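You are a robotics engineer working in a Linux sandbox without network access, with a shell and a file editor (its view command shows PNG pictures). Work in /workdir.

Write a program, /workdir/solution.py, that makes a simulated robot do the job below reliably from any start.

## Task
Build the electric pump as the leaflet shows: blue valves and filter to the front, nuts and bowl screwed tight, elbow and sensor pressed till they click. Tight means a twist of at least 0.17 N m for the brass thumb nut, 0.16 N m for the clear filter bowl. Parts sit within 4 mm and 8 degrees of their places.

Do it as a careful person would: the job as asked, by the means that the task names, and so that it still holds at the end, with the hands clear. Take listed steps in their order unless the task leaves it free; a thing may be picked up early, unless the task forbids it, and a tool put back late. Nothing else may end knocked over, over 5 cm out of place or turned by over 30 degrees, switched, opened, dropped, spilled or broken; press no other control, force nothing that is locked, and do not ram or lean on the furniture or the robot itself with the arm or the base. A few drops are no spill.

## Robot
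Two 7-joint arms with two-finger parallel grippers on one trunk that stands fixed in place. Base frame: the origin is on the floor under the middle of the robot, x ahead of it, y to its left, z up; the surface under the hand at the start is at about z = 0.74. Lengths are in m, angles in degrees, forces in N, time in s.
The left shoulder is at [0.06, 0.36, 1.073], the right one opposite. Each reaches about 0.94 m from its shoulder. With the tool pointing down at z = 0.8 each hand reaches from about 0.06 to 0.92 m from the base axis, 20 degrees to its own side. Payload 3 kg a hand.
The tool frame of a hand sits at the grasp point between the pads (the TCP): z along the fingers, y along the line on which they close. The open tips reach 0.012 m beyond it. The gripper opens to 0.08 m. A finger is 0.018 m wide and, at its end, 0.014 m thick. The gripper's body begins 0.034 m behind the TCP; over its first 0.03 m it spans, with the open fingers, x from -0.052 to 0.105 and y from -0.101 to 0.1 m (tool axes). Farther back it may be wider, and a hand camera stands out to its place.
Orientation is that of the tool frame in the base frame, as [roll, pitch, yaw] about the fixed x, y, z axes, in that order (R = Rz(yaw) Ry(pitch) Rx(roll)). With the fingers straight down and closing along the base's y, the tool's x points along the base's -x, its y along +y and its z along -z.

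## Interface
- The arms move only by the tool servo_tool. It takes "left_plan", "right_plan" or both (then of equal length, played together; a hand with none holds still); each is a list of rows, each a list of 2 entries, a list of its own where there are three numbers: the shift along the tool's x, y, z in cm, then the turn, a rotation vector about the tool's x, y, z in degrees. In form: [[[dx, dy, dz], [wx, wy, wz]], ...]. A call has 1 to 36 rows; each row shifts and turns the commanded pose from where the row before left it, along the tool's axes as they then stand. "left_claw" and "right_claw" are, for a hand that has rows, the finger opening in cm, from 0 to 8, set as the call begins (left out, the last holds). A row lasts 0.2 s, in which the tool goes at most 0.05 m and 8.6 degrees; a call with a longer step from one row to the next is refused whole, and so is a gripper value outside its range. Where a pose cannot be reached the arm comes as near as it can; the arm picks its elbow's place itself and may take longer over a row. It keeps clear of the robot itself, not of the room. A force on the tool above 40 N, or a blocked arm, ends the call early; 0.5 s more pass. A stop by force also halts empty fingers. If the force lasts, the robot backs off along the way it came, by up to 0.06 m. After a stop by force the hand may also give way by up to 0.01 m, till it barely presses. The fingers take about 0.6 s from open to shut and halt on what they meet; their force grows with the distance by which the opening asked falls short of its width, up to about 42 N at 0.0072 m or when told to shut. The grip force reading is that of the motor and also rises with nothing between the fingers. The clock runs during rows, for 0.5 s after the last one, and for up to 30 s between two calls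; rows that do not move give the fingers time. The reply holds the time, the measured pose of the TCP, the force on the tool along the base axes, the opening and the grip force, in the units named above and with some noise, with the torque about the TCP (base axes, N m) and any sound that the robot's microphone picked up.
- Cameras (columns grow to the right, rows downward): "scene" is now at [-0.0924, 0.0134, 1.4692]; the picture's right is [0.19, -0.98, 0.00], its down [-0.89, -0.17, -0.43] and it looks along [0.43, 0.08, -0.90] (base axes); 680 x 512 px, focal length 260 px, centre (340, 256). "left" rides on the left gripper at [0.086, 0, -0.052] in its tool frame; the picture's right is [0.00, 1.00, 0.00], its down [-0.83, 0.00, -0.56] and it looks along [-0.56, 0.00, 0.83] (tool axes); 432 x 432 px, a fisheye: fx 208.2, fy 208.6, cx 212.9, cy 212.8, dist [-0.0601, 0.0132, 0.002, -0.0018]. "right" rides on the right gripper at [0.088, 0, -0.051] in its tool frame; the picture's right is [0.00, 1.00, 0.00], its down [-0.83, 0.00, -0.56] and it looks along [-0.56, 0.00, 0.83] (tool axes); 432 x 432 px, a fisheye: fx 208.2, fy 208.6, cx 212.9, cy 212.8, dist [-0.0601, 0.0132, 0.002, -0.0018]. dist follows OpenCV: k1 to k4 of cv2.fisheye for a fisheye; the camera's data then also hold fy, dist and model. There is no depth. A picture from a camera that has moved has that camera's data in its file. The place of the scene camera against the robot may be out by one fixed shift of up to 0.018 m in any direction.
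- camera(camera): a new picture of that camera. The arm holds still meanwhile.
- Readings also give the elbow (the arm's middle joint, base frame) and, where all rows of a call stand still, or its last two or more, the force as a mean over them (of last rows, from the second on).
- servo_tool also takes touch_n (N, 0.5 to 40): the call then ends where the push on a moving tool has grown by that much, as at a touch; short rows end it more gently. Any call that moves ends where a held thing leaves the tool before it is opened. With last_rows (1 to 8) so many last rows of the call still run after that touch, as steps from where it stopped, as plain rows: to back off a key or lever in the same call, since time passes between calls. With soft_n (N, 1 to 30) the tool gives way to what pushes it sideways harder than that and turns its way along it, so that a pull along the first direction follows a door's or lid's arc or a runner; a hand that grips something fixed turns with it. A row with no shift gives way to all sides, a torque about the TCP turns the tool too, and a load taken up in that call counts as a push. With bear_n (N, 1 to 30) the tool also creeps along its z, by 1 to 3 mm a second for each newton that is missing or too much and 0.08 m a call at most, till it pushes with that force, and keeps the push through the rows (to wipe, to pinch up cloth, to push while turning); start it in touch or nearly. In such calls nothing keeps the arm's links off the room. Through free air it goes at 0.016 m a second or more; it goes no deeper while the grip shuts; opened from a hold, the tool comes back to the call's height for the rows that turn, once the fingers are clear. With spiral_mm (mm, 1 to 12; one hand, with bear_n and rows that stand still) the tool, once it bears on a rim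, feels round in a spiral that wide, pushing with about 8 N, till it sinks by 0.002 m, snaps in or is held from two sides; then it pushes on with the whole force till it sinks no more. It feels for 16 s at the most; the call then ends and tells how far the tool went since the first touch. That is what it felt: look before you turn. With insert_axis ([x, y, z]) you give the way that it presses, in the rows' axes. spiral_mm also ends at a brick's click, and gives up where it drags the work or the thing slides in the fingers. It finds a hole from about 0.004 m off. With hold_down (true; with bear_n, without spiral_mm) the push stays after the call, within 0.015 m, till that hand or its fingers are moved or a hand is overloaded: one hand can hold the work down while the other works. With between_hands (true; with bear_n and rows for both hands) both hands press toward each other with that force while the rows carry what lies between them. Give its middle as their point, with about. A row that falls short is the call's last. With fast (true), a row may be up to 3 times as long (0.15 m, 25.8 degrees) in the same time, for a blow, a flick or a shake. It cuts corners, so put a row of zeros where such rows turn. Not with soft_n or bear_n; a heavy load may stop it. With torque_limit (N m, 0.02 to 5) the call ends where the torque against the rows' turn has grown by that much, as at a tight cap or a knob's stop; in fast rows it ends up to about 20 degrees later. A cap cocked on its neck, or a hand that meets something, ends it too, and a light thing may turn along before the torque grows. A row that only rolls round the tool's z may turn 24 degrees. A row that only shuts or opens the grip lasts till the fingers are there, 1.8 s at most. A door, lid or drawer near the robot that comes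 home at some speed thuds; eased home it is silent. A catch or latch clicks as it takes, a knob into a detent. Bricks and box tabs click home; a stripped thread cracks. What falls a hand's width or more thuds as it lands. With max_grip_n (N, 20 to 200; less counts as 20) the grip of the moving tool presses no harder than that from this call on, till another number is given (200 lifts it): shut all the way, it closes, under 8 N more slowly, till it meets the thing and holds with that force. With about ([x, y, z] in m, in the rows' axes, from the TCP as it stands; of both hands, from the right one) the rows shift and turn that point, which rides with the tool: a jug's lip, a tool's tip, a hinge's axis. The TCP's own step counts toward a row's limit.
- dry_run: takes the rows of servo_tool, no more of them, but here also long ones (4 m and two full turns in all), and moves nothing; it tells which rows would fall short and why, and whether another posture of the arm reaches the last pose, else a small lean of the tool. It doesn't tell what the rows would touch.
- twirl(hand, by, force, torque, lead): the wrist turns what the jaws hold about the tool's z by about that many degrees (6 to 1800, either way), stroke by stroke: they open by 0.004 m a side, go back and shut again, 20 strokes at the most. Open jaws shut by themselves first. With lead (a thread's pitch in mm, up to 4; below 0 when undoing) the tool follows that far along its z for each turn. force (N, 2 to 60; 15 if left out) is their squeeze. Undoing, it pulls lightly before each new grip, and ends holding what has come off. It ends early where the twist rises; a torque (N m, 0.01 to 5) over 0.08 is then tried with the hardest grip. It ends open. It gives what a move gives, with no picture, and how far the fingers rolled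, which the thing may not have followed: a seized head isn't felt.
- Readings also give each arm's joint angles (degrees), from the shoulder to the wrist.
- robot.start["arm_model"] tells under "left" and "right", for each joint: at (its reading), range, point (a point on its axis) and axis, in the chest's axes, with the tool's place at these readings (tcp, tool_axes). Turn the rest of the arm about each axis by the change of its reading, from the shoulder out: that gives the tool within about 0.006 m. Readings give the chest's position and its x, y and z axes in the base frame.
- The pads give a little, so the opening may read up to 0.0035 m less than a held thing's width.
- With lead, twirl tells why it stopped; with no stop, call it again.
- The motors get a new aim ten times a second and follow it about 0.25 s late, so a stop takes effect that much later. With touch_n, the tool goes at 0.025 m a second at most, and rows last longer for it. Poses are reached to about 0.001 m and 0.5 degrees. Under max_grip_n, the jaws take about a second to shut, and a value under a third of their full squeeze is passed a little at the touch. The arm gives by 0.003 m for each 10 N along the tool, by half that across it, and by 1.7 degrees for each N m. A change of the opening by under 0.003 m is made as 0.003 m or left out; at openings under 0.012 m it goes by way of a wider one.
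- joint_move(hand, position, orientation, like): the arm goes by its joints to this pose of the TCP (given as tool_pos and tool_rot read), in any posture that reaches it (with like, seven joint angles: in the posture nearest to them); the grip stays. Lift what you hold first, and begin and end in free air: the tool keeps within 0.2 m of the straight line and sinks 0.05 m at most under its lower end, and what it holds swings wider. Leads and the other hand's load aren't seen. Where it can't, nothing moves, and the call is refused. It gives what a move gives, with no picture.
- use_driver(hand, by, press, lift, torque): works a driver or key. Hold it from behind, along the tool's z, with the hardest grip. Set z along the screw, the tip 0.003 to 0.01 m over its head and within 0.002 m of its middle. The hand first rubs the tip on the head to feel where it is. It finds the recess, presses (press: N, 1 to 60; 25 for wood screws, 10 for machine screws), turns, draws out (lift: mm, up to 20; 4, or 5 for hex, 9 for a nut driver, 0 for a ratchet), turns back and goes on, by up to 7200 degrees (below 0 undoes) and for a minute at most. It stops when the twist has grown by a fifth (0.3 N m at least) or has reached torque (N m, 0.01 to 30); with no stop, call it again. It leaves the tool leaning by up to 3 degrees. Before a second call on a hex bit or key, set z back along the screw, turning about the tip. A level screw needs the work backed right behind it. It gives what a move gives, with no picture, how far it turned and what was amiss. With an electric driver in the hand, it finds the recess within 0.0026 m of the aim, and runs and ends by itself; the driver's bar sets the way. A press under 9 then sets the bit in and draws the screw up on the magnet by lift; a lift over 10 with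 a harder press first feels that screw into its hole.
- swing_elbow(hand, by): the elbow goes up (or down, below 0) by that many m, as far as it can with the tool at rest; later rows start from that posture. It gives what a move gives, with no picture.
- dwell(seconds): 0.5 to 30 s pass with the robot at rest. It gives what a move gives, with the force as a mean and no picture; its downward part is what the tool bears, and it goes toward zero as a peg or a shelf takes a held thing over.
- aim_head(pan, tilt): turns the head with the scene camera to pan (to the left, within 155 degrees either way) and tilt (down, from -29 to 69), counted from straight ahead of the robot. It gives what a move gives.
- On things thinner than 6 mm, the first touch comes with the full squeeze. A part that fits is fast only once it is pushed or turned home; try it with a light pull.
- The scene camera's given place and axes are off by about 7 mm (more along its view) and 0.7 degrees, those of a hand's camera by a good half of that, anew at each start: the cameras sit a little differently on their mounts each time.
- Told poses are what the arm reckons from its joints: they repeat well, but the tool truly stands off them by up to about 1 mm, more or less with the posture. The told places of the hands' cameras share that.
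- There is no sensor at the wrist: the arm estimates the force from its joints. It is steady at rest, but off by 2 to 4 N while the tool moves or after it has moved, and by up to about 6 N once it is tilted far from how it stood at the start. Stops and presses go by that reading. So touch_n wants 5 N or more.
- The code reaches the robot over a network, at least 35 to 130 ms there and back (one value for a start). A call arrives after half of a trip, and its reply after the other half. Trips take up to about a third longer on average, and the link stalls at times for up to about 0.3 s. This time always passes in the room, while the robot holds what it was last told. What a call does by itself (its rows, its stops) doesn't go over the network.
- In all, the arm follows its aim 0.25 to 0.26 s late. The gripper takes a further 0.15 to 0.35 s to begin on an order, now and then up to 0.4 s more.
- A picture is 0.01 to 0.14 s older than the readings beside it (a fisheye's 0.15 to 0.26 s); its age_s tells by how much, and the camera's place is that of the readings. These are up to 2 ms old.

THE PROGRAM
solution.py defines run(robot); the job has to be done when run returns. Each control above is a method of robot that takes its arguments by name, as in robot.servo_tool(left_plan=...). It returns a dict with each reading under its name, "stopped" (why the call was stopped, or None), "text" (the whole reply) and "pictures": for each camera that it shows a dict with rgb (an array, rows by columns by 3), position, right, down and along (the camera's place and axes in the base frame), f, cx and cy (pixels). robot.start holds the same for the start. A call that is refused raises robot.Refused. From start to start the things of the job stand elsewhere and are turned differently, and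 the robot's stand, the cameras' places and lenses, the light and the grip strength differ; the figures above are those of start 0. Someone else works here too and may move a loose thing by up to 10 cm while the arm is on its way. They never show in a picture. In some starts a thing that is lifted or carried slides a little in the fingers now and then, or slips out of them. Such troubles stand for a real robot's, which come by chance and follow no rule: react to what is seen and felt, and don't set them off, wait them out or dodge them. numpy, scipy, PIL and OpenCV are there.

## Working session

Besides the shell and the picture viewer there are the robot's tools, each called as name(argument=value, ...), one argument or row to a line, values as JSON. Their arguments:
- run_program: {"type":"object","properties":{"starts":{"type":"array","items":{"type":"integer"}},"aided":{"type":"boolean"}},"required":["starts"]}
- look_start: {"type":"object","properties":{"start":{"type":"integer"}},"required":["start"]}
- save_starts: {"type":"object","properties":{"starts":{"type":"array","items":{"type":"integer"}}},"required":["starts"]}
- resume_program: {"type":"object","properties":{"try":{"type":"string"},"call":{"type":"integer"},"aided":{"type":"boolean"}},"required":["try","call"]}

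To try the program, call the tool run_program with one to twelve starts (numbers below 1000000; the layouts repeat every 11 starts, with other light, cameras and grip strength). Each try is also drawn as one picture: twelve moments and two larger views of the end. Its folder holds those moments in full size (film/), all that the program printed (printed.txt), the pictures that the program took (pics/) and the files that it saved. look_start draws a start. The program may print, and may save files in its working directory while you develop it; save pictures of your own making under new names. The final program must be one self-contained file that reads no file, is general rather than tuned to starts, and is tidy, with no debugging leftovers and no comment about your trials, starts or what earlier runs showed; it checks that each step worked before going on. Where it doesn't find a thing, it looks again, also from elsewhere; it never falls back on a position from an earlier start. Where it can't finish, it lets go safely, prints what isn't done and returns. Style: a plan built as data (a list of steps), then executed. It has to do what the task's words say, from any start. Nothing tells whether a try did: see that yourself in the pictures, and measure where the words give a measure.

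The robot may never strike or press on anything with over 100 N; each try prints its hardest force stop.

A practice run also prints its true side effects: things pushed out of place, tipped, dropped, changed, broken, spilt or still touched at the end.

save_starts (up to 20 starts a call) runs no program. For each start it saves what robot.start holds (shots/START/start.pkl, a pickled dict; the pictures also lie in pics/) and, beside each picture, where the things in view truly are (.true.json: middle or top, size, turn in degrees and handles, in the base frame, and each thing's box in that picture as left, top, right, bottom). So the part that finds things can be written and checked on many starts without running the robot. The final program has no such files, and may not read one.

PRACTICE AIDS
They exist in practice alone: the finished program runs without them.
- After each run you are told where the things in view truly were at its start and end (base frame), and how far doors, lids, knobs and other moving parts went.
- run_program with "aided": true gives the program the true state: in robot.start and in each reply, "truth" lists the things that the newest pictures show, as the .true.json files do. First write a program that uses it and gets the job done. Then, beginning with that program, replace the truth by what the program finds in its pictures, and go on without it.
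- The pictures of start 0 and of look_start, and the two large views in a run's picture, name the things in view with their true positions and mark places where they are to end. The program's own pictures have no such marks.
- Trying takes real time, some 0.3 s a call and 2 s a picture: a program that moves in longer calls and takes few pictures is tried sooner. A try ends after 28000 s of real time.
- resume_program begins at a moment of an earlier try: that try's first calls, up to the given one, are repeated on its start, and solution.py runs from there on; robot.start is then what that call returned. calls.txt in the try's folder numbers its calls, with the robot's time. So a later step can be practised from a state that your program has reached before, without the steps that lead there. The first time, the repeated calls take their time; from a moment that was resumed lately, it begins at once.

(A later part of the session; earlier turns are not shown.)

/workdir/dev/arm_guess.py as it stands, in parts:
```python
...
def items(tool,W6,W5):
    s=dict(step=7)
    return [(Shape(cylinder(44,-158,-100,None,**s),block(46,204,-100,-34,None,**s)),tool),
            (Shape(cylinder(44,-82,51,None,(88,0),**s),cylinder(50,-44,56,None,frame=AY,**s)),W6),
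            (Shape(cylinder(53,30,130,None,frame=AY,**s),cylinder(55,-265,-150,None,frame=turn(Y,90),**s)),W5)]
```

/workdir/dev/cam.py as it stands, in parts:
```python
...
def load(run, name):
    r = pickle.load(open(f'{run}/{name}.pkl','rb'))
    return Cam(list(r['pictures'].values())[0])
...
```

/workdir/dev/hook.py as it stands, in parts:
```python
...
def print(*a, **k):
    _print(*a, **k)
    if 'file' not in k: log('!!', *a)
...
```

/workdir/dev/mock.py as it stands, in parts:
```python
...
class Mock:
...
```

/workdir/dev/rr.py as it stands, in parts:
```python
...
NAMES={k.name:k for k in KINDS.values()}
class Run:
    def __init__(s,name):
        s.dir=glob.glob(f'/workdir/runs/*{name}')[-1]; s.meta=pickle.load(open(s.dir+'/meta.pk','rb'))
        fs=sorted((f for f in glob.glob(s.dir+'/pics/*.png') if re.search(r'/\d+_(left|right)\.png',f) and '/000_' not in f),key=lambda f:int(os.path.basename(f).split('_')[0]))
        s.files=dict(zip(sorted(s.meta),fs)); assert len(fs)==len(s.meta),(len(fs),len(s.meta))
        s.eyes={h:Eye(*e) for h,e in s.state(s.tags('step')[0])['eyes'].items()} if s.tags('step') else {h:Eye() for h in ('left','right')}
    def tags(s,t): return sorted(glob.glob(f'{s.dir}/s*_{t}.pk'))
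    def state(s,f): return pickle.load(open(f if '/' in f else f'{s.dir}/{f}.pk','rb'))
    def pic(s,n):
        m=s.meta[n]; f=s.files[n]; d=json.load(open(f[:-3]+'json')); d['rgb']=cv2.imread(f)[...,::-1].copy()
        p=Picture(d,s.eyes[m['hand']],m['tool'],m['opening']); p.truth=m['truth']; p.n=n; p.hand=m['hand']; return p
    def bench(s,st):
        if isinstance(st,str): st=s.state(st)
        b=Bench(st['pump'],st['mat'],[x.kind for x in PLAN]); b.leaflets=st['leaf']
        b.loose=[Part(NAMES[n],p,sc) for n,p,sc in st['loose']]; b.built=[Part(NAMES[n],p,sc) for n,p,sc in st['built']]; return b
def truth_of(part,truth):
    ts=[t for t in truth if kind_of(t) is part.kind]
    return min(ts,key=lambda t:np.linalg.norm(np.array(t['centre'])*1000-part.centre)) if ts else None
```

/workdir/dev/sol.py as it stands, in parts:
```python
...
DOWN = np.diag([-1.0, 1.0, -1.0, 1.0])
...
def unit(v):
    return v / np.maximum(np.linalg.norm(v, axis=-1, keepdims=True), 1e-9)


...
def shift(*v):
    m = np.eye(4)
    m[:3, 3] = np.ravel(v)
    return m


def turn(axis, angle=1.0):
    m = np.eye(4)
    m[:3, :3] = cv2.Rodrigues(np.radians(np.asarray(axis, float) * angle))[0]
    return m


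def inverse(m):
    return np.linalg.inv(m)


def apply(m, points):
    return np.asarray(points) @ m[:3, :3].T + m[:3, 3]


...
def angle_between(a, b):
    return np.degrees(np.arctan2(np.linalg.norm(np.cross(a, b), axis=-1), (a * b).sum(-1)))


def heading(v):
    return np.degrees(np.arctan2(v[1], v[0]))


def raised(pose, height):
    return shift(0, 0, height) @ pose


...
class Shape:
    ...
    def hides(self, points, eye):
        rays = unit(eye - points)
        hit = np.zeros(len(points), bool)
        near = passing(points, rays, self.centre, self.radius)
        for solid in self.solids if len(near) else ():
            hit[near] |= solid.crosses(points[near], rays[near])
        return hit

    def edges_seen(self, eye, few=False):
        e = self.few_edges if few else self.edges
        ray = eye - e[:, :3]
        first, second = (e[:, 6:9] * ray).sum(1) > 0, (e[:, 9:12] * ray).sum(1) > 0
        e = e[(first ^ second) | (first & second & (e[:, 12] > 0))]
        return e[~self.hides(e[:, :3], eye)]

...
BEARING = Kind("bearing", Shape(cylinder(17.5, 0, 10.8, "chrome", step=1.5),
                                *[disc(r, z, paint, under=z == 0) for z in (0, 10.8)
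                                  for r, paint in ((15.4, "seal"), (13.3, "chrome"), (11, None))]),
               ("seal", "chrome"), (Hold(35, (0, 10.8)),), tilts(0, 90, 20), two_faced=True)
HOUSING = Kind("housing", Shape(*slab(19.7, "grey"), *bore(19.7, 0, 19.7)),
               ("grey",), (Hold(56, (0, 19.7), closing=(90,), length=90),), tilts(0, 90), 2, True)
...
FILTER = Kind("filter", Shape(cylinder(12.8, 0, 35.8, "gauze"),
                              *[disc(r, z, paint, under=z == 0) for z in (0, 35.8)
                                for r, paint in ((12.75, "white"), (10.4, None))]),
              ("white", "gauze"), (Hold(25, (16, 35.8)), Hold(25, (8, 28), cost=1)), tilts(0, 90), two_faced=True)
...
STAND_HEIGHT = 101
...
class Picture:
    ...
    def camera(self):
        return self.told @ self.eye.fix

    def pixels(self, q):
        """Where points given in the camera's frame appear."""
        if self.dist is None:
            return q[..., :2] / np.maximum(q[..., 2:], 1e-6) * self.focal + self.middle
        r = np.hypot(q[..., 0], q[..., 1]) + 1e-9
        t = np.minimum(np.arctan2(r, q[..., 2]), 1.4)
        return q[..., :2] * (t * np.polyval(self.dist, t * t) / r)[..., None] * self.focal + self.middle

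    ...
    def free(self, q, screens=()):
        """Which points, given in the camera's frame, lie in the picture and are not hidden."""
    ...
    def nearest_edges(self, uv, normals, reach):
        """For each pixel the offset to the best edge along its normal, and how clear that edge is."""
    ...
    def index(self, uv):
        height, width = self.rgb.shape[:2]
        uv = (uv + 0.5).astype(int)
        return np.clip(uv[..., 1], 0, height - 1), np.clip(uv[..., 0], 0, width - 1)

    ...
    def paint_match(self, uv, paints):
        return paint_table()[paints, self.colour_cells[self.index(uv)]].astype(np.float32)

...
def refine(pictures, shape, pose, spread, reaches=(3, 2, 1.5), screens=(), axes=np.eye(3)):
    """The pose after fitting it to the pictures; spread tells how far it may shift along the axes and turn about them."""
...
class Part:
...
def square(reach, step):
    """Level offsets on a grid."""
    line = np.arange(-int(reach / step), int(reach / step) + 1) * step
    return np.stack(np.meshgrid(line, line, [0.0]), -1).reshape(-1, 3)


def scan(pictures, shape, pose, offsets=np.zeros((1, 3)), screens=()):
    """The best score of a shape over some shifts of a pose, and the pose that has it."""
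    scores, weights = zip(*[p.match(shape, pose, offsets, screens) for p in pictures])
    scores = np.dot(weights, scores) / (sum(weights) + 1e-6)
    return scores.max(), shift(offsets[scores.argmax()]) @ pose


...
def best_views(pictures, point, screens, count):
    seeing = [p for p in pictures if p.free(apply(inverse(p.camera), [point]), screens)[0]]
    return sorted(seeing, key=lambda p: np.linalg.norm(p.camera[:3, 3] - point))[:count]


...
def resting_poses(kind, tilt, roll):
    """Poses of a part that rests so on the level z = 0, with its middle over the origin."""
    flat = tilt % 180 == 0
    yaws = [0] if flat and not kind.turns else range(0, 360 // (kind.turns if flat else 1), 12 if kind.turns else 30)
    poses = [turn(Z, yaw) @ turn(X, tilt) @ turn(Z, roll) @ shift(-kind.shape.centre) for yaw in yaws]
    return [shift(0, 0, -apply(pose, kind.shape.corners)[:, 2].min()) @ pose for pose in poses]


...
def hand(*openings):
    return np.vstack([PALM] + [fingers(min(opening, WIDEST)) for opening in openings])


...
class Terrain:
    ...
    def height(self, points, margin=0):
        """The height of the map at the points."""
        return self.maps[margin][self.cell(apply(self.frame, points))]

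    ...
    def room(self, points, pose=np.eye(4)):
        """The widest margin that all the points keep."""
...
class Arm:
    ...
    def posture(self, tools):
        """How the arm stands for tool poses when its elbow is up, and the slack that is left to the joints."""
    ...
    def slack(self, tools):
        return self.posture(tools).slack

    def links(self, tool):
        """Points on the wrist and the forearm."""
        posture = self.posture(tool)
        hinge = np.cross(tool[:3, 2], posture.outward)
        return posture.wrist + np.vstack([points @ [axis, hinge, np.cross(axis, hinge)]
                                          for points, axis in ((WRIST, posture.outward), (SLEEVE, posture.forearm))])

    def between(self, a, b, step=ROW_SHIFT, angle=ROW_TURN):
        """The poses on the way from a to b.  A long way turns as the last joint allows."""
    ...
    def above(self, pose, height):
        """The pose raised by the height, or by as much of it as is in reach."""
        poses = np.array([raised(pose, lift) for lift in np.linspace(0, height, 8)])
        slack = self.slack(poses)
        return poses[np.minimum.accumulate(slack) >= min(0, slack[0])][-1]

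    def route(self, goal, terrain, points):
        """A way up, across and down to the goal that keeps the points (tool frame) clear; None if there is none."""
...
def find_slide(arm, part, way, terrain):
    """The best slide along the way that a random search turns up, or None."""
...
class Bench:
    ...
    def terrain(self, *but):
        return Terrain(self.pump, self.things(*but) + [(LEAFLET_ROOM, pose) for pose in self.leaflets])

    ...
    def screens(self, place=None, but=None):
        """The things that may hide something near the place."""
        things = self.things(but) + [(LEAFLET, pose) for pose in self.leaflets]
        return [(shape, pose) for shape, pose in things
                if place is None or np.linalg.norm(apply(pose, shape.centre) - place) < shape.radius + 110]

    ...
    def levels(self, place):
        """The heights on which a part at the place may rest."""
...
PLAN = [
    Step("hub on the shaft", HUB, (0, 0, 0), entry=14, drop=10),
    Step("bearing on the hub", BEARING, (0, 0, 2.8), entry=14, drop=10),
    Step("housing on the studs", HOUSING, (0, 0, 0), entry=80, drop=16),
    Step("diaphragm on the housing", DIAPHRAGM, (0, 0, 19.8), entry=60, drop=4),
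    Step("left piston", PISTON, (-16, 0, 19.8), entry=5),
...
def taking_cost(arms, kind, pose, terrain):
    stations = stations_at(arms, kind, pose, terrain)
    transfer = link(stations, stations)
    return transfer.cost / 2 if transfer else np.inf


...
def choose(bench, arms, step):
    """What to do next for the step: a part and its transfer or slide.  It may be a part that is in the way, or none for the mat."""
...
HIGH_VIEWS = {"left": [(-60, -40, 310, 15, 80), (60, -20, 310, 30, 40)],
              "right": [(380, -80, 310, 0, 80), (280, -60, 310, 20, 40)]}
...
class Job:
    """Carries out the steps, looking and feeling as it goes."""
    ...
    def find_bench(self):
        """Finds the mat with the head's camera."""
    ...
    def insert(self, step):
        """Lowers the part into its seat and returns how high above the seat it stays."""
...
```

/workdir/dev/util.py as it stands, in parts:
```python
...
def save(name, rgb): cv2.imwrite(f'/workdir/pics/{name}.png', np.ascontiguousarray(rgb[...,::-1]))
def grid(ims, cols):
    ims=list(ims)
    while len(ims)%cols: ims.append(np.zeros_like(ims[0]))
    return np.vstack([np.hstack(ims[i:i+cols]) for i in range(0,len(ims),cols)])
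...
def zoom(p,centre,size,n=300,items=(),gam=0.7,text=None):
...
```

```bash
cd /workdir; f() { grep -v "twirl" runs/019_start$1/log.txt | cut -c1-170; }; echo 423; f 423 | sed -n '/== elbow/,$p' ; echo 419; f 419 | sed -n '/== elbow/,$p'; f 419 | sed -n '/== right piston/,/== valve/p' | head -30; grep -h "pop\|thud\|crack" runs/019_*/log.txt | cut -c1-150
```

```text
423
477 1672s == elbow in the rear port cpu 383
477 1672s take elbow [387. -43.] right c4 19 20 (0, 41, 56.8)
481 1684s   saw elbow 0.71 moved 2 e[ 0.1  2.5 -1.6] tilt 0/0 yaw 0
488 1699s   held w21.1 before e[-1.   1.3 -1.5] tilt 0/1 yaw -0 after e[-1.   1.3 -1.5] tilt 0/1 yaw -0
491 1705s     servo  z 935.4 w 21.1 [-2.1 -0.7  0.5] TOUCH  
491 1705s   in 0.6
492 1707s     servo {'bear_n': 20} z 934.4 w 21.1 [-12.1  -4.2  21. ]   
493 1709s     servo {'bear_n': 30} z 933.4 w 21.1 [-14.4  -5.6  30.4]  snap 
498 1715s   inspect 0.49 [-1.  -0.1  0. ] -89 e[-0.2  0.3 -0.8] tilt 0/0 yaw 1
498 1715s == sensor in the middle port cpu 393
498 1715s take sensor [376.  23.] right c5 0 0 (0, 0, 61.8)
502 1731s   saw sensor 0.71 moved 2 e[ 0.4 -0.  -0.2] tilt 0/0 yaw -3
509 1750s   held w24.6 before e[-1.7  0.9  0.3] tilt 0/2 yaw -4 after e[-1.7  0.9  0.3] tilt 0/2 yaw -4
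512 1754s     servo  z 942.3 w 24.6 [0.8 0.7 1.5] TOUCH  
513 1758s     servo {'bear_n': 10, 'spiral_mm': 4} z 935.8 w 24.6 [ 0.  -0.4  1.6] it sank and bears again, or is held from two sides snap 
513 1758s   in 1.3
514 1760s     servo {'bear_n': 20} z 935.8 w 24.6 [-6.3 -5.5 20. ]   
519 1766s   inspect 0.61 [-0.3 -0.1  0. ] -84 e[ 0.6  0.8 -1.4] tilt 0/0 yaw 2
524 1775s     servo  z 934.1 w 24.6 [-1.7 -0.5  1.2]  pop 
530 1782s   inspect 0.61 [-0.1  0.4  0. ] -94 e[ 0.8  0.3 -2.4] tilt 0/0 yaw -3
541 1799s   inspect 0.60 [0.6 0.3 0. ] -89 e[ 1.5  0.2 -2.4] tilt 0/0 yaw -1
541 1799s !! The pump is built.
544 1808s     servo  z 760.6 w 0.0 [-1.1  0.9  0. ] TOUCH  
545 1816s     servo {'bear_n': 12} z 760.4 w 0.0 [-6.5  0.7 12.1]   
550 1824s   mat [10.  -3.2] -2.0
551 1828s end cpu 408 mem ['214128']
419
434 1363s == elbow in the rear port cpu 210
434 1363s take elbow [368. -67.] left c1 0 0 (0, 41, 56.8)
438 1373s   saw elbow 0.61 moved 2 e[-0.1  0.5 -1.8] tilt 0/0 yaw 2
445 1387s   held w21.3 before e[-0.7  0.6 -1.7] tilt 0/2 yaw 1 after e[-0.7  0.6 -1.7] tilt 0/2 yaw 1
448 1392s     servo  z 941.4 w 21.3 [2.2 1.2 1.5] TOUCH  
449 1410s     servo {'bear_n': 10, 'spiral_mm': 4} z 931.4 w 21.3 [  0.5 -14.3   8.4]   
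449 1410s   in -0.2
450 1412s     servo {'bear_n': 20} z 931.0 w 21.3 [ -4.1 -13.1  19.9]   
451 1414s     servo {'bear_n': 30} z 930.2 w 21.3 [ -7.4 -12.9  30.5]  snap 
456 1420s   inspect 0.45 [-1.1 -1.2  0. ] -91 e[-0.9 -0.3 -1. ] tilt 0/0 yaw -0
456 1420s == sensor in the middle port cpu 217
456 1420s take sensor [356.  -3.] left c5 10 10 (0, 0, 61.8)
460 1432s   saw sensor 0.70 moved 1 e[-0.2  1.2  1.1] tilt 0/0 yaw -5
467 1448s   held w24.3 before e[-0.8 -0.3  1. ] tilt 1/0 yaw -5 after e[-0.8 -0.3  1. ] tilt 1/0 yaw -5
470 1452s     servo  z 938.0 w 24.3 [0.5 0.1 4.3] TOUCH  
471 1459s     servo {'bear_n': 10, 'spiral_mm': 4} z 938.6 w 24.3 [2.2 0.2 3. ] it sank and bears again, or is held from two sides  
471 1459s   in 4.5
472 1461s     servo {'bear_n': 20} z 936.7 w 24.3 [-1.4  2.  20.2]  snap 
477 1467s   inspect 0.58 [-0.7  0.2  0. ] -79 e[-0.5  0.5 -1.6] tilt 0/0 yaw 3
482 1476s     servo  z 933.9 w 24.7 [ 0.8 -1.5  1.6]  pop 
484 1479s     servo  z 933.5 w 31.5 [2.  1.8 1.3]  snap 
488 1483s   inspect 0.59 [-1.2  0.8  0. ] -93 e[-1.   1.1 -1.6] tilt 0/0 yaw -1
488 1483s !! The pump is built.
492 1501s     servo  z 760.1 w 0.0 [ 0.6 -0.3  1.2] TOUCH  
493 1508s     servo {'bear_n': 12} z 759.9 w 0.0 [-2.5 -0.5 12.8]   
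498 1516s   mat [-0.9 -2.7] -0.4
499 1520s end cpu 228 mem ['209084']
162 403s == right piston cpu 142
162 403s take piston [441. -84.] left c6 10 10 (16, 0, 19.8)
166 411s   saw piston 0.88 moved 2 e[-1.1  1.2  0.1] tilt 0/0
173 426s   held w22.0 before e[-0.3  1.5  2.1] tilt 0/0 after e[-0.3  1.5  2.1] tilt 0/0
176 430s     servo  z 887.4 w 22.0 [1.1 0.2 1. ] TOUCH  
177 436s     servo {'bear_n': 10, 'spiral_mm': 4} z 884.1 w 22.0 [1.1 1.3 2.1] it sank and bears again, or is held from two sides  
178 437s     servo  z 884.2 w 22.0 [1.4 0.6 1.3] TOUCH  
179 444s     servo {'bear_n': 10, 'spiral_mm': 4} z 884.2 w 22.0 [2.9 0.4 1.5] it sank and bears again, or is held from two sides  
182 447s   held w22.0 before e[-0.3  1.   2.2] tilt 0/0 after e[-0.3  1.   2.2] tilt 0/0
185 452s     servo  z 884.2 w 22.0 [ 1.7 -0.4  1.5] TOUCH  
186 459s     servo {'bear_n': 10, 'spiral_mm': 6} z 884.6 w 22.0 [ 4.  -0.1  0.8] it sank and bears again, or is held from two sides  
189 462s   held w22.0 before e[-0.6  1.5  2.2] tilt 0/0 after e[-0.6  1.5  2.2] tilt 0/0
192 466s     servo  z 887.7 w 22.0 [3.1 2.3 2.4] TOUCH  
193 474s     servo {'bear_n': 10, 'spiral_mm': 8} z 883.9 w 22.0 [ 2.3 -0.6  4.2] it sank and bears again, or is held from two sides  
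194 475s     servo  z 883.9 w 22.0 [ 2.3 -0.1  3. ] TOUCH  
195 482s     servo {'bear_n': 10, 'spiral_mm': 8} z 884.2 w 22.0 [2.4 0.1 3.2] it sank and bears again, or is held from two sides  
196 483s !! right piston: the piston does not find its way in
198 490s   held w22.0 before e[-0.5 -0.7  1.5] tilt 0/0 after e[-0.5 -0.7  1.5] tilt 0/0
201 496s     servo  z 762.6 w 22.0 [1.8 1.  3.1] TOUCH  
203 500s take piston [   5. -116.] left c5 0 0 (16, 0, 19.8)
207 507s   saw piston 0.86 moved 2 e[ 0.6 -0.2  0.1] tilt 0/0
214 521s   held w22.0 before e[-0.5 -0.9 -0.1] tilt 0/2 after e[-0.5 -0.9 -0.1] tilt 0/2
217 525s     servo  z 885.3 w 22.0 [2.4 0.  2.4] TOUCH  
218 534s     servo {'bear_n': 10, 'spiral_mm': 4} z 880.8 w 22.0 [ 4.6 -1.4  2.5] it sank and bears again, or is held from two sides  
218 534s   in 0.4
223 539s   inspect 0.87 [-2.  -0.4  0. ] -91 e[-0.8 -0.1 -1.1] tilt 0/0
223 539s == valve plate, blue rings to the front cpu 149
482 1476s     servo  z 933.9 w 24.7 [ 0.8 -1.5  1.6]  pop 
524 1775s     servo  z 934.1 w 24.6 [-1.7 -0.5  1.2]  pop 
158 377s     servo  z 959.1 w 45.0 [-1.  -2.2 -0.5] the held thing left the tool thud 
381 1007s     servo  z 937.5 w 0.0 [ 0.2 -1.9  1.8] the held thing left the tool thud 
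```

save_starts(
  starts=[426,424],
)

```text
shots/426: start.pkl, pics/000_scene.true.json, pics/000_right.true.json, pics/000_left.true.json
shots/424: start.pkl, pics/000_scene.true.json, pics/000_right.true.json, pics/000_left.true.json
```

```bash
cd /workdir; cat dev/mock.py; ls runs/019_start424 | head -40; cat runs/019_start426/calls.txt
```

```text
"""kinematic stand-in for the robot, to shake out code paths"""
import sys, json, pickle, numpy as np, runpy, os
from scipy.spatial.transform import Rotation as Rot
class Mock:
    class Refused(Exception): pass
    def __init__(s, k):
        s.start = pickle.load(open(f'/workdir/shots/{k}/start.pkl', 'rb')); s.state = {a: b for a, b in s.start.items() if a not in ('pictures',)}
        s.truth = []
        for c in ('scene', 'left', 'right'):
            for t in json.load(open(f'/workdir/shots/{k}/pics/000_{c}.true.json'))['things']:
                if not any(t['centre'] == u['centre'] for u in s.truth): s.truth.append(t)
        s.start['truth'] = s.truth; s.rows = 0; s.calls = 0
    def servo_tool(s, **a):
        s.calls += 1
        for h in ('left', 'right'):
            if h + '_plan' not in a: continue
            p = np.array(s.state[h + '_tool_pos']); R = Rot.from_euler('xyz', s.state[h + '_tool_rot'], degrees=True)
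            assert 1 <= len(a[h + '_plan']) <= 36
            for d, w in a[h + '_plan']:
                if np.linalg.norm(d) > 5 or (np.linalg.norm(w) > 8.6 and not (np.linalg.norm(w[:2]) < 1e-6 and abs(w[2]) <= 24)): raise s.Refused(f'{d} {w}')
                p = p + R.apply(np.array(d) / 100); R = R * Rot.from_rotvec(w, degrees=True); s.rows += 1
            s.state[h + '_tool_pos'] = p.tolist(); s.state[h + '_tool_rot'] = R.as_euler('xyz', degrees=True).tolist()
            if h + '_claw' in a: s.state[h + '_width'] = a[h + '_claw'] / 100
        s.state['t'] = round(s.rows * .2 + s.calls * .7, 1)
        return dict(s.state, text='')
    def camera(s, camera): return dict(pictures={camera: s.start['pictures'][camera]}, truth=s.truth)
    def twirl(s, **a): return dict(s.state, text='tight')
    def aim_head(s, **a): return dict(s.state, text="")
    def dwell(s, **a): return dict(s.state, text='')
if __name__ == '__main__':
    os.makedirs('/tmp/mock', exist_ok=True); os.chdir('/tmp/mock')
    runpy.run_path('/workdir/solution.py')['run'](Mock(int(sys.argv[1])))
calls.txt
film
film.png
log.txt
meta.pk
pics
printed.txt
s0032_choose.pk
s0032_step.pk
s0036_review.pk
s0043_held.pk
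s0051_choose.pk
s0051_inspect.pk
s0051_step.pk
s0055_review.pk
solution.py
1 3.2 s servo_tool
```

```bash
cd /workdir/dev; export OMP_NUM_THREADS=1 OPENBLAS_NUM_THREADS=1; cat > /tmp/b.py <<'E'
import sys; sys.path.insert(0,'/workdir/dev')
from rr import *
import mock
job=Job(mock.Mock(426)); job.find_bench(); b=job.bench; L,R=job.arms
print(L.tool,b.pump[:3,3],L.posture(L.tool), L.slack(L.tool), job.robot.start['left_joint angles'])
for x,y,h,yaw,o in HIGH_VIEWS['left']:
    goal=shift(apply(b.pump,(x,y,h-STAND_HEIGHT)))@turn(Z,yaw)@DOWN; print(goal[:3,3],L.posture(goal))
    print([round(float(L.slack(p))) for p in L.between(L.tool,goal)])
r=Run('019_start424'); b=r.bench('s0055_review'); job=Job(mock.Mock(424)); job.bench=b; L,R=job.arms
part,m=choose(b,job.arms,PLAN[1]); print(m.start@m.grip,m.end@m.grip); a=m.start@m.grip; e=m.end@m.grip
for p in (a,e): print([round(float(R.slack(raised(p,h)))) for h in range(0,200,15)],R.posture(p).twist)
b.loose.remove(part); R.tool=raised(a,25); pts=np.vstack([hand(34),apply(inverse(m.grip),part.kind.shape.skin[:,:3])]); T=b.terrain()
print(R.route(R.above(e,32),T,pts) is None)
for p in (a,e): print([(round(apply(raised(p,h),pts)[:,2].min()-T.table),T.room(pts,raised(p,h)),T.room(R.links(raised(p,h)))) for h in range(0,200,15)])
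E
python3 -W ignore /tmp/b.py
```

```text
[[  -1.    -0.    -0.   641.6]
 [  -0.     1.     0.   256.5]
 [   0.     0.    -1.  1078.7]
 [   0.     0.     0.     1. ]] [430. 220. 841.] Posture(slack=np.float64(54.52247238097529), wrist=array([ 554.96,  271.92, 1285.7 ]), outward=array([ 0.98, -0.18,  0.  ]), forearm=array([ 0.89, -0.16, -0.43]), elbow=array([ 178.73,  338.86, 1376.58]), twist=np.float64(10.088872665412595)) 54.52247238097529 [6.0, 7.0, 4.3, 108.4, -0.6, 64.5, 10.5]
[ 390.  280. 1050.] Posture(slack=np.float64(50.303349418142815), wrist=array([ 304.48,  300.73, 1257.  ]), outward=array([ 0.97, -0.24,  0.  ]), forearm=array([ 0.84, -0.2 , -0.5 ]), elbow=array([ -59.41,  388.92, 1375.75]), twist=np.float64(28.623025501262703))
[52, 50, 49, 48, 49, 50]
[ 410.  160. 1050.] Posture(slack=np.float64(47.25818274555419), wrist=array([ 333.59,  203.65, 1257.  ]), outward=array([ 0.87, -0.5 ,  0.  ]), forearm=array([ 0.73, -0.42, -0.54]), elbow=array([  14.42,  385.98, 1395.47]), twist=np.float64(59.73783721222429))
[52, 50, 49, 48, 48, 47]
[[ -1.     0.01   0.   788.85]
 [  0.01   1.     0.   -94.48]
 [  0.     0.    -1.   754.62]
 [  0.     0.     0.     1.  ]] [[  0.64   0.77   0.   597.86]
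 [  0.77  -0.64   0.   164.24]
 [  0.     0.    -1.   858.42]
 [  0.     0.     0.     1.  ]]
[19, 21, 23, 25, 26, 27, 28, 28, 28, 27, 27, 26, 24, 23] -20.52748315941986
[17, 17, 17, 17, 17, 17, 17, 17, 17, 17, 17, 17, 17, 17] 185.65395530188334
False
[(0, 0, 8), (15, 3, 8), (30, 3, 8), (45, 3, 8), (60, 3, 8), (75, 3, 8), (90, 3, 8), (105, 3, 8), (120, 3, 8), (135, 3, 8), (150, 3, 8), (165, 3, 8), (180, 3, 8), (195, 3, 8)]
[(104, 0, 14), (119, 1, 14), (134, 5, 14), (149, 8, 14), (164, 8, 14), (179, 8, 14), (194, 14, 14), (209, 14, 14), (224, 14, 14), (239, 14, 14), (254, 14, 14), (269, 14, 14), (284, 14, 14), (299, 14, 14)]
```

```bash
cd /workdir/dev; export OMP_NUM_THREADS=1 OPENBLAS_NUM_THREADS=1; cat > t_cand.py <<'E'
"""candidate poses and features for all close looks"""
from rr import *
import sys
def feats(p,kind,pose,screens):
    shape=kind.shape; local=inverse(p.camera)@pose; eye=inverse(local)[:3,3]
    e=shape.edges_seen(eye); e=e[p.free(apply(local,e[:,:3]),screens)]
    if len(e)<8: return None
    uv=p.pixels(apply(local,e[:,:3])); al=unit(p.pixels(apply(local,e[:,:3]+.1*e[:,3:6]))-uv); nm=al[:,::-1]*(-1,1)
    off,w=p.nearest_edges(uv,nm,2)
    ray=unit(eye-e[:,:3]); rim=((e[:,6:9]*ray).sum(1)>0)^((e[:,9:12]*ray).sum(1)>0)
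    ac=unit(np.cross(e[:,3:6],ray)); out=e[:,:3]+1.0*ac*np.sign((ac*(e[:,6:9]+e[:,9:12])).sum(1,keepdims=True))
    sil=rim&~shape.hides(out-2*shape.radius*ray,eye)
    g=lambda s:w*np.exp(-.5*(off/s)**2)
    # region
    c=p.pixels(apply(local,shape.centre)); R=int(1.5*shape.radius*p.focal[0]/np.linalg.norm(eye-shape.centre))+3; k=3 if R<40 else 1; o=np.round(c)-R
    gx,gy=np.meshgrid(np.arange(2*R+1)+o[0],np.arange(2*R+1)+o[1]); U=np.stack([gx,gy],-1)
    fg=np.max([p.paint_match(U,i) for i in np.unique(shape.paint)],axis=0)
    m=np.zeros((k*(2*R+1),)*2,np.uint8)
    for s in shape.solids: cv2.fillConvexPoly(m,cv2.convexHull(np.int32(((p.pixels(apply(local,s.corners))-o+.5)*k-.5)*16)),255,shift=4)
    m=cv2.resize(m,fg.shape,interpolation=cv2.INTER_AREA)/255
    area=(shape.radius*p.focal[0]/np.linalg.norm(eye-shape.centre))**2*2
    return [g(.4).mean(),g(.7).mean(),g(.4)[sil].mean(),g(.7)[sil].mean(),g(.4).sum()/ (shape.radius*len(shape.edges)**0),(m*fg).sum()/area,(m*np.sign(fg-.3)).sum()/area]
def cands(views,kind,place,levels,screens):
    step=max(1.2*np.linalg.norm(views[0].camera[:3,3]-place)/views[0].focal[0],.05*kind.shape.radius); reach=3+.36*kind.shape.radius; offs=square(reach,max(step,reach/6)); out=[]
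    for level in levels:
        for rest in kind.rests:
            rough=sorted((scan(views[:3],kind.shape,shift(*place[:2],level)@pose,offs,screens) for pose in resting_poses(kind,*rest)),key=lambda r:-r[0])
            for s0,pose in rough[:2]:
                for v,spread in enumerate(([3,3,0,0,0,8],[2,2,3,0,0,5],[2,2,3,10,10,5])):
                    pose=refine(views,kind.shape,pose,spread,(2.5,1.5) if v else (4,2.5,1.5),screens)
                    F=[f for f in (feats(p,kind,pose,screens) for p in views) if f]
                    if F: out.append(dict(rest=kind.rests.index(rest),level=level,v=v,s0=s0,pose=pose,s=scan(views,kind.shape,pose,screens=screens)[0],f=np.mean(F,0)))
    return out
def go(name):
    r=Run(name); out=[]; seen=collections.Counter()
    for f in r.tags('review'):
        st=r.state(f); b=r.bench(st); part=b.loose[st['part']]
        if part.kind.shape.radius>40: continue
        ps=[r.pic(n) for n in st['pics']]; t=truth_of(part,ps[-1].truth)
        if not t or np.linalg.norm(np.array(t['centre'])*1000-part.centre)>14: continue
        key=(part.kind.name,tuple(np.round(t['centre'],2))); seen[key]+=1
        if seen[key]>8 or (name.endswith('421') and seen[key]>3): continue
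        sc=b.screens(part.centre,part); views=best_views(ps,part.centre,sc,4)
        if views: out.append(dict(run=name,n=st['pics'],kind=part.kind.name,t=t,dz=b.pump[2,3]-841,c=cands(views,part.kind,part.centre,b.levels(part.centre),sc)))
    return out
if __name__=='__main__':
    import multiprocessing as mp
    names=[os.path.basename(d) for d in sorted(glob.glob('../runs/01[89]_*')) if os.path.exists(d+'/meta.pk')]
    with mp.Pool(2) as P: R=sum(P.map(go,names,1),[])
    pickle.dump(R,open('cands.pk','wb')); print(len(R))
E
time python3 -W ignore t_cand.py
```

```text
208
real	2m46.409s
user	5m13.571s
sys	0m0.909s
```

```bash
cd /workdir/dev; export OMP_NUM_THREADS=1 OPENBLAS_NUM_THREADS=1; cat > t_cand2.py <<'E'
from rr import *
R=pickle.load(open('cands.pk','rb'))
for r in R:
    k=NAMES[r['kind']]; t=r['t']; c=np.array(t['centre'])*1000+Z*r['dz']
    for q in r['c']:
        tilt=angle_between(q['pose'][:3,2],Z); tt=t['tilt']
        dt=min(abs(tilt-tt),abs(180-tilt-tt)) if k.two_faced else abs(tilt-tt)
        d=apply(q['pose'],k.shape.centre)-c; q['dt']=dt; q['d']=np.linalg.norm(d); q['bad']=dt>11 or q['d']>4.5; q['cost']=q['d']+dt/6
    r['best']=min(q['cost'] for q in r['c'])
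def ev(w,h=(0,.07,.08),hr=.02,show=False):
    bad=[];cost=[]
    for r in R:
        q=max(r['c'],key=lambda q:q['s']+q['f']@w-h[q['v']]-hr*(q['rest']>0)); cost.append(min(q['cost'],8))
        if q['bad']: bad.append(f"{r['run'][-3:]}:{r['n'][-1]}{r['kind'][:5]}{r['t']['tilt']}>{angle_between(q['pose'][:3,2],Z):.0f},{q['d']:.0f}")
    return len(bad),np.mean(cost).round(2),' '.join(bad) if show else ''
if __name__=='__main__':
    print(len(R),'no good cand',[(r['run'][-3:],r['kind'],r['t']['tilt']) for r in R if all(q['bad'] for q in r['c'])],np.mean([r['best'] for r in R]))
    print(ev(np.zeros(7),show=True))
    for i in range(7):
        for a in ((.3,.6,1,2) if i!=4 else (.01,.02,.05)):
            w=np.zeros(7); w[i]=a; print(i,a,[ev(w,(0,.07*m,.08*m),.02*m)[:2] for m in (1,1.5,2.2)])
E
python3 -W ignore t_cand2.py | sed 's/np.float64//g'
```

```text
208 no good cand [('418', 'filter', 0), ('418', 'filter', 0)] 2.407821788121427
(15, (1.66), '414:147pisto0>20,3 418:260blue 101>57,1 418:270blue 101>57,4 418:394filte0>0,162 418:416filte0>0,162 419:147pisto0>20,6 419:207pisto0>20,3 421:142pisto13>0,3 421:146pisto13>0,3 421:166pisto0>49,4 423:56beari25>0,2 423:69beari25>0,2 423:77beari25>0,2 425:153pisto0>20,3 427:248red v101>57,1')
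0 0.3 [(8, (1.52)), (10, (1.54)), (9, (1.5))]
0 0.6 [(11, (1.73)), (9, (1.54)), (7, (1.48))]
0 1 [(9, (1.81)), (10, (1.68)), (10, (1.56))]
0 2 [(14, (2.07)), (12, (1.95)), (10, (1.8))]
1 0.3 [(8, (1.52)), (8, (1.48)), (9, (1.5))]
1 0.6 [(6, (1.54)), (6, (1.47)), (7, (1.47))]
1 1 [(7, (1.7)), (6, (1.55)), (6, (1.47))]
1 2 [(10, (1.94)), (9, (1.81)), (8, (1.65))]
2 0.3 [(8, (1.53)), (8, (1.49)), (10, (1.52))]
2 0.6 [(15, (1.78)), (10, (1.57)), (10, (1.56))]
2 1 [(19, (1.99)), (17, (1.83)), (13, (1.66))]
2 2 [(34, (2.5)), (35, (2.48)), (28, (2.24))]
3 0.3 [(8, (1.53)), (8, (1.49)), (8, (1.48))]
3 0.6 [(15, (1.76)), (7, (1.49)), (7, (1.46))]
3 1 [(16, (1.89)), (14, (1.75)), (9, (1.56))]
3 2 [(29, (2.34)), (24, (2.16)), (19, (1.95))]
4 0.01 [(14, (1.66)), (11, (1.55)), (10, (1.53))]
4 0.02 [(12, (1.6)), (11, (1.56)), (9, (1.49))]
4 0.05 [(8, (1.58)), (7, (1.5)), (8, (1.5))]
5 0.3 [(16, (1.65)), (14, (1.6)), (11, (1.52))]
5 0.6 [(20, (1.76)), (16, (1.65)), (15, (1.63))]
5 1 [(23, (1.89)), (19, (1.73)), (17, (1.69))]
5 2 [(25, (2.0)), (23, (1.86)), (21, (1.81))]
6 0.3 [(20, (1.76)), (18, (1.7)), (16, (1.65))]
6 0.6 [(21, (1.77)), (18, (1.7)), (16, (1.65))]
6 1 [(24, (1.88)), (19, (1.74)), (17, (1.68))]
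6 2 [(27, (2.05)), (24, (1.91)), (23, (1.86))]
```

```bash
cd /workdir/dev; export OMP_NUM_THREADS=1 OPENBLAS_NUM_THREADS=1; cat > /tmp/c.py <<'E'
import sys; sys.path.insert(0,'/workdir/dev')
from t_cand2 import *
W=lambda **k: np.array([k.get('abcdefg'[i],0) for i in range(7)],float)
for w,m in ((W(b=.6),1.5),(W(b=1),2.2),(W(b=.4,d=.3),2),(W(b=.7,d=.3),2.5)):
    for hr in (0,.03,.06): print(w,m,hr,*ev(w,(0,.07*m,.08*m),hr,True))
# margins of the right answer
w=W(b=.8); h=(0,.13,.15)
for name in sorted({r['kind'] for r in R}):
    M=[];B=[]
    for r in R:
        if r['kind']!=name: continue
        sc=lambda q:q['s']+q['f']@w-h[q['v']]-.03*(q['rest']>0)
        g=[q for q in r['c'] if not q['bad']]; b=[sc(q) for q in r['c'] if q['bad']]
        if g and b: q=max(g,key=sc); M.append(sc(q)-max(b)); B.append(q['f'][1])
    print(name,len(M),'margins',np.sort(M)[:8].round(2),'sharp',np.percentile(B,[0,10,50,90]).round(2))
E
python3 -W ignore /tmp/c.py | sed 's/np.float64//g'
```

```text
[0.  0.6 0.  0.  0.  0.  0. ] 1.5 0 11 1.61 411:133pisto0>20,3 414:147pisto0>20,3 418:260blue 101>57,1 418:394filte0>90,168 418:416filte0>90,168 419:147pisto0>49,4 419:207pisto0>20,3 421:166pisto0>49,4 422:140pisto0>20,6 425:153pisto0>20,3 427:248red v101>57,1
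[0.  0.6 0.  0.  0.  0.  0. ] 1.5 0.03 6 1.47 418:260blue 101>57,1 418:394filte0>90,168 418:416filte0>90,168 419:207pisto0>20,3 425:153pisto0>20,3 427:248red v101>57,1
[0.  0.6 0.  0.  0.  0.  0. ] 1.5 0.06 7 1.48 418:260blue 101>57,1 418:394filte0>0,162 418:416filte0>90,168 419:207pisto0>20,3 421:146pisto13>0,3 425:153pisto0>20,3 427:248red v101>57,1
[0. 1. 0. 0. 0. 0. 0.] 2.2 0 11 1.6 411:133pisto0>20,3 414:147pisto0>20,3 418:137pisto0>20,3 418:260blue 101>57,1 418:394filte0>90,168 418:416filte0>90,168 419:147pisto0>49,4 419:207pisto0>20,3 422:140pisto0>20,6 425:153pisto0>20,3 427:248red v101>57,1
[0. 1. 0. 0. 0. 0. 0.] 2.2 0.03 6 1.47 418:260blue 101>57,1 418:394filte0>90,168 418:416filte0>90,168 419:207pisto0>20,3 425:153pisto0>20,3 427:248red v101>57,1
[0. 1. 0. 0. 0. 0. 0.] 2.2 0.06 7 1.49 418:260blue 101>57,1 418:394filte0>90,168 418:416filte0>90,168 419:207pisto0>20,3 421:146pisto13>0,3 425:153pisto0>20,3 427:248red v101>57,1
[0.  0.4 0.  0.3 0.  0.  0. ] 2 0 12 1.59 411:133pisto0>20,3 414:147pisto0>20,3 418:137pisto0>20,3 418:260blue 101>57,1 418:394filte0>90,168 418:416filte0>90,168 419:147pisto0>49,4 419:207pisto0>20,3 421:65beari0>20,7 422:140pisto0>20,6 425:153pisto0>20,3 427:248red v101>57,1
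[0.  0.4 0.  0.3 0.  0.  0. ] 2 0.03 7 1.47 418:260blue 101>57,1 418:394filte0>90,168 418:416filte0>90,168 419:207pisto0>20,3 421:146pisto13>0,3 425:153pisto0>20,3 427:248red v101>57,1
[0.  0.4 0.  0.3 0.  0.  0. ] 2 0.06 7 1.47 418:260blue 101>57,1 418:394filte0>90,168 418:416filte0>90,168 419:207pisto0>20,3 421:146pisto13>0,3 425:153pisto0>20,3 427:248red v101>57,1
[0.  0.7 0.  0.3 0.  0.  0. ] 2.5 0 11 1.57 411:133pisto0>20,3 414:147pisto0>20,3 418:137pisto0>20,3 418:394filte0>90,168 418:416filte0>90,168 419:147pisto0>49,4 419:207pisto0>20,3 421:65beari0>20,7 422:140pisto0>20,6 425:153pisto0>20,3 427:248red v101>57,1
[0.  0.7 0.  0.3 0.  0.  0. ] 2.5 0.03 6 1.46 411:133pisto0>20,3 418:394filte0>90,168 418:416filte0>90,168 419:207pisto0>20,3 425:153pisto0>20,3 427:248red v101>57,1
[0.  0.7 0.  0.3 0.  0.  0. ] 2.5 0.06 6 1.45 418:394filte0>90,168 418:416filte0>90,168 419:207pisto0>20,3 421:146pisto13>0,3 425:153pisto0>20,3 427:248red v101>57,1
bearing 26 margins [0.07 0.08 0.08 0.09 0.09 0.15 0.16 0.17] sharp [0.54 0.6  0.73 0.8 ]
blue valve 27 margins [-0.02  0.11  0.13  0.14  0.16  0.16  0.18  0.21] sharp [0.51 0.56 0.61 0.64]
bowl 13 margins [0.32 0.33 0.33 0.33 0.37 0.38 0.38 0.39] sharp [0.46 0.53 0.65 0.76]
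elbow 10 margins [0.5  0.51 0.55 0.57 0.61 0.62 0.64 0.68] sharp [0.59 0.59 0.64 0.71]
filter 11 margins [0.48 0.48 0.6  0.64 0.66 0.69 0.71 0.71] sharp [0.44 0.49 0.54 0.73]
hub 16 margins [0.07 0.12 0.14 0.27 0.3  0.3  0.35 0.36] sharp [0.55 0.58 0.65 0.72]
piston 36 margins [-0.1  -0.06  0.01  0.01  0.02  0.02  0.03  0.03] sharp [0.52 0.6  0.69 0.77]
red valve 28 margins [-0.06  0.11  0.12  0.15  0.16  0.21  0.27  0.27] sharp [0.45 0.53 0.6  0.66]
sensor 17 margins [0.16 0.24 0.29 0.39 0.39 0.4  0.4  0.42] sharp [0.52 0.54 0.66 0.74]
thumb nut 22 margins [0.11 0.15 0.16 0.17 0.17 0.17 0.18 0.18] sharp [0.53 0.62 0.7  0.79]
```

```bash
cd /workdir; grep -h "==\|inspect" runs/019_*/log.txt | awk '/==/{n=$4" "$5; next} {print n, $0}' | sed 's/\[/ /g; s/\]/ /g' | python3 -c "
import sys,collections,numpy as np
D=collections.defaultdict(list)
for l in sys.stdin:
    w=l.split()
    if 'e' not in w: continue
    i=w.index('inspect'); j=w.index('e'); D[' '.join(w[:2])].append([float(w[i+1])]+[float(x) for x in w[i+2:i+5]]+[float(x) for x in w[j+1:j+4]])
for k,v in D.items():
    v=np.array(v); v=v[np.abs(v[:,4:]).max(1)<8]; print(k.ljust(16),len(v),'score',np.sort(v[:,0])[:4],'seen dz',v[:,3].round(1)[v[:,3]!=0],'true-seat',np.median(v[:,1:4]-v[:,4:],0).round(1))
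"; cd dev; cat > /tmp/v.py <<'E'
import sys; sys.path.insert(0,'/workdir/dev')
from rr import *
ims=[]
for name in ('019_start418','019_start419','019_start422','019_start425'):
    r=Run(name)
    for f in r.tags('inspect'):
        st=r.state(f); n=int(f.split('/s')[-1][:4])
        if PLAN[st['step']].kind is FILTER:
            seat=st['pump']@shift(PLAN[st['step']].seat)
            for m in [m for m in sorted(r.meta) if m<=n][-2:]:
                p=r.pic(m); ims+=[zoom(p,apply(seat,FILTER.shape.centre),70,250,[],text=f'{name[-3:]} {m}'),zoom(p,apply(seat,FILTER.shape.centre),70,250,[(FILTER.shape,seat)])]
            break
save('lv',grid(ims,4))
E
python3 -W ignore /tmp/v.py
```

```text
hub on           10 score [0.74 0.76 0.77 0.8 ] seen dz [] true-seat [ 0.1  0.1 -0.3]
bearing on       8 score [0.55 0.59 0.6  0.61] seen dz [3. 3.] true-seat [0.4 0.3 0.8]
housing on       8 score [0.7  0.76 0.79 0.81] seen dz [] true-seat [-0.1 -0.6  0.1]
diaphragm on     8 score [0.78 0.8  0.85 0.86] seen dz [] true-seat [ 0.2  0.  -0.2]
left piston      9 score [0.83 0.83 0.84 0.84] seen dz [2.4 3. ] true-seat [0.1 0.  0.9]
right piston     8 score [0.77 0.87 0.91 0.93] seen dz [] true-seat [-0.8 -0.7  0.9]
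valve plate,     8 score [0.76 0.87 0.88 0.88] seen dz [2.3] true-seat [ 0.2 -0.2  0.3]
left red         8 score [0.58 0.62 0.63 0.64] seen dz [] true-seat [-0.1 -0.2  0.3]
right red        7 score [0.62 0.64 0.64 0.67] seen dz [] true-seat [ 0.1 -0.1  0.3]
left blue        7 score [0.69 0.7  0.71 0.72] seen dz [] true-seat [-0.3 -0.3  0.3]
right blue       6 score [0.66 0.67 0.67 0.71] seen dz [] true-seat [-0.3  0.4  0.2]
pump head,       6 score [0.74 0.77 0.78 0.79] seen dz [3.] true-seat [-0.1  0.4  0.5]
filter in        8 score [0.31 0.32 0.38 0.39] seen dz [3.  3.  1.8] true-seat [-0.   0.   0.2]
elbow in         11 score [0.45 0.49 0.51 0.51] seen dz [] true-seat [-1.8  1.3  0.5]
sensor in        9 score [0.57 0.58 0.58 0.59] seen dz [] true-seat [-0.9  0.   1.4]
```

View /workdir/pics/lv.png

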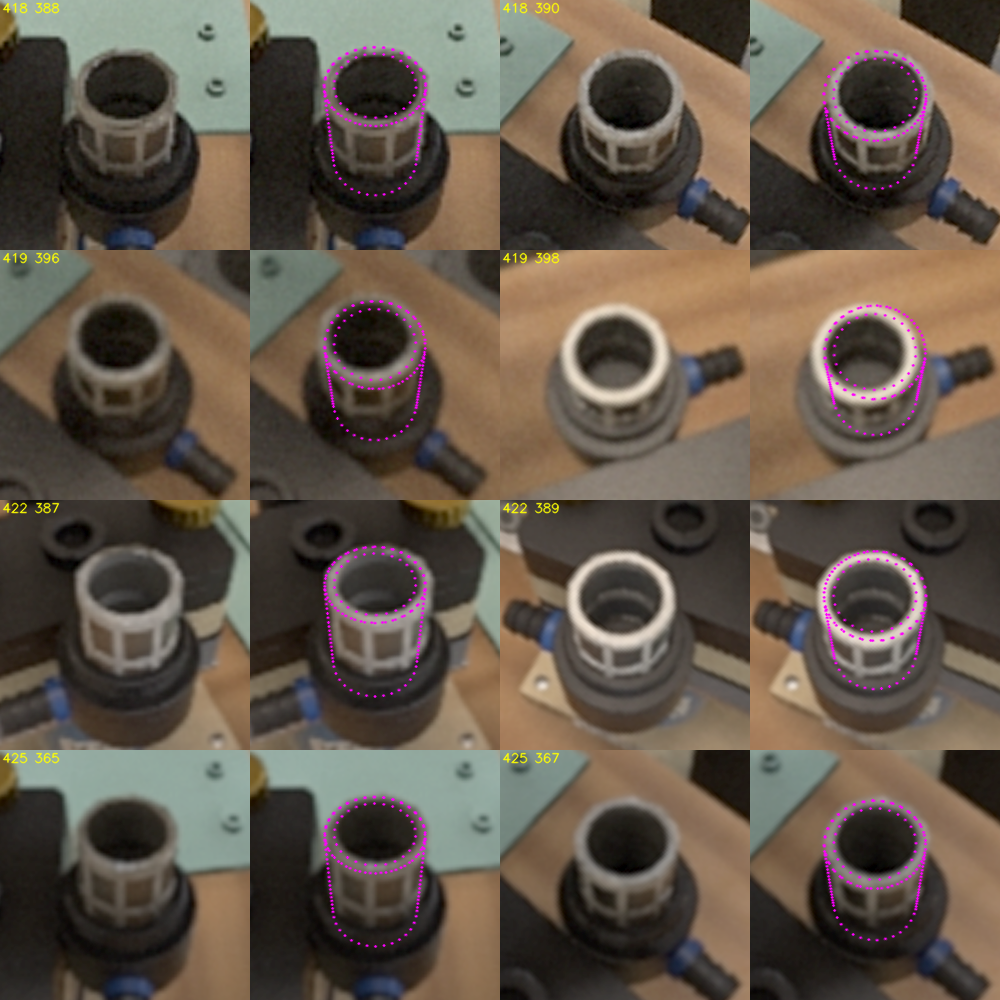

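```bash
cd /workdir/dev; export OMP_NUM_THREADS=1 OPENBLAS_NUM_THREADS=1; cat > /tmp/d.py <<'E'
import sys; sys.path.insert(0,'/workdir/dev')
from rr import *
import mock, multiprocessing as mp
r=Run('019_start420'); b=r.bench(r.tags('step')[1]); job=Job(mock.Mock(0)); arms=job.arms
part=next(p for p in b.loose if p.kind is BEARING); hou=next(p for p in b.loose if p.kind is HOUSING); I=inverse(b.pump)
print('bearing',apply(I,part.centre),'housing',apply(I,hou.centre),heading((I@hou.pose)[:3,0]),'mat',(I@b.mat)[:3,3],heading((I@b.mat)[:3,0]),'leaf',(I@b.leaflets[0])[:3,3],heading((I@b.leaflets[0])[:3,0]))
T=b.terrain(part,hou)
def cell(a):
    x,y=a; c=apply(b.pump,(x,y,0)); way=(c-part.centre)*(1,1,0); pose=shift(way)@part.pose
    if np.ptp(T.height(apply(pose,BEARING.shape.corners),1))>1 or T.height(c[None])[0]>745: return '   .   '
    t=taking_cost(arms,BEARING,pose,T)
    s=[find_slide(arm,Part(BEARING,pose),np.zeros(3),T) for arm in arms] if t==np.inf and y<135 else []
    return ('%2.0f'%t if t<np.inf else ' x')+' '+''.join(n if q else '-' for n,q in zip('LR',s)).ljust(2)+'  '
xs=range(-120,100,15); ys=range(135,15,-15)
with mp.Pool(2) as P: C=P.map(cell,[(x,y) for y in ys for x in xs])
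print('     '+''.join('%-7d'%x for x in xs))
for i,y in enumerate(ys): print('%3d'%y,''.join(C[i*len(xs):(i+1)*len(xs)]))
h=T.maps[0][200:520,400:920]; save('lv',cv2.applyColorMap(np.uint8(np.clip((h-740)*3,0,255)),cv2.COLORMAP_JET)[::-1,:,::-1])
E
time python3 -W ignore /tmp/d.py
```

```text
bearing [ 41.72  92.98 -95.6 ] housing [ -25.75 -137.56  -91.15] 162.93604200500678 mat [ 233.67   37.73 -101.  ] 3.2746856562970206 leaf [-273.6    46.19 -101.72] 0.16158330933901396
     -120   -105   -90    -75    -60    -45    -30    -15    0      15     30     45     60     75     90     
135    .      .      .      .      .      .    x      x      x      x      x      x      x        .      .   
120    .      .      .      .      .      .    x --   x --   x --   x --   x --   x --   x -R   x -R     .   
105    .      .      .      .      .      .    x --   x --   x --   x --   x --   x --   x -R   x LR     .   
 90    .      .      .      .      .      .    x --   x --   x --   x --   x --   x --   x -R   x LR     .   
 75    .      .      .      .      .      .    x --   x --   x --   x --   x --   x L-   x LR   x LR     .   
 60    .      .      .      .      .      .      .      .      .      .      .      .      .    x LR     .   
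 45    .      .      .      .      .      .      .      .      .      .      .      .      .      .      .   
 30    .      .      .      .      .      .      .      .      .      .      .      .      .      .      .   
real	0m56.336s
user	1m39.981s
sys	0m5.709s
```

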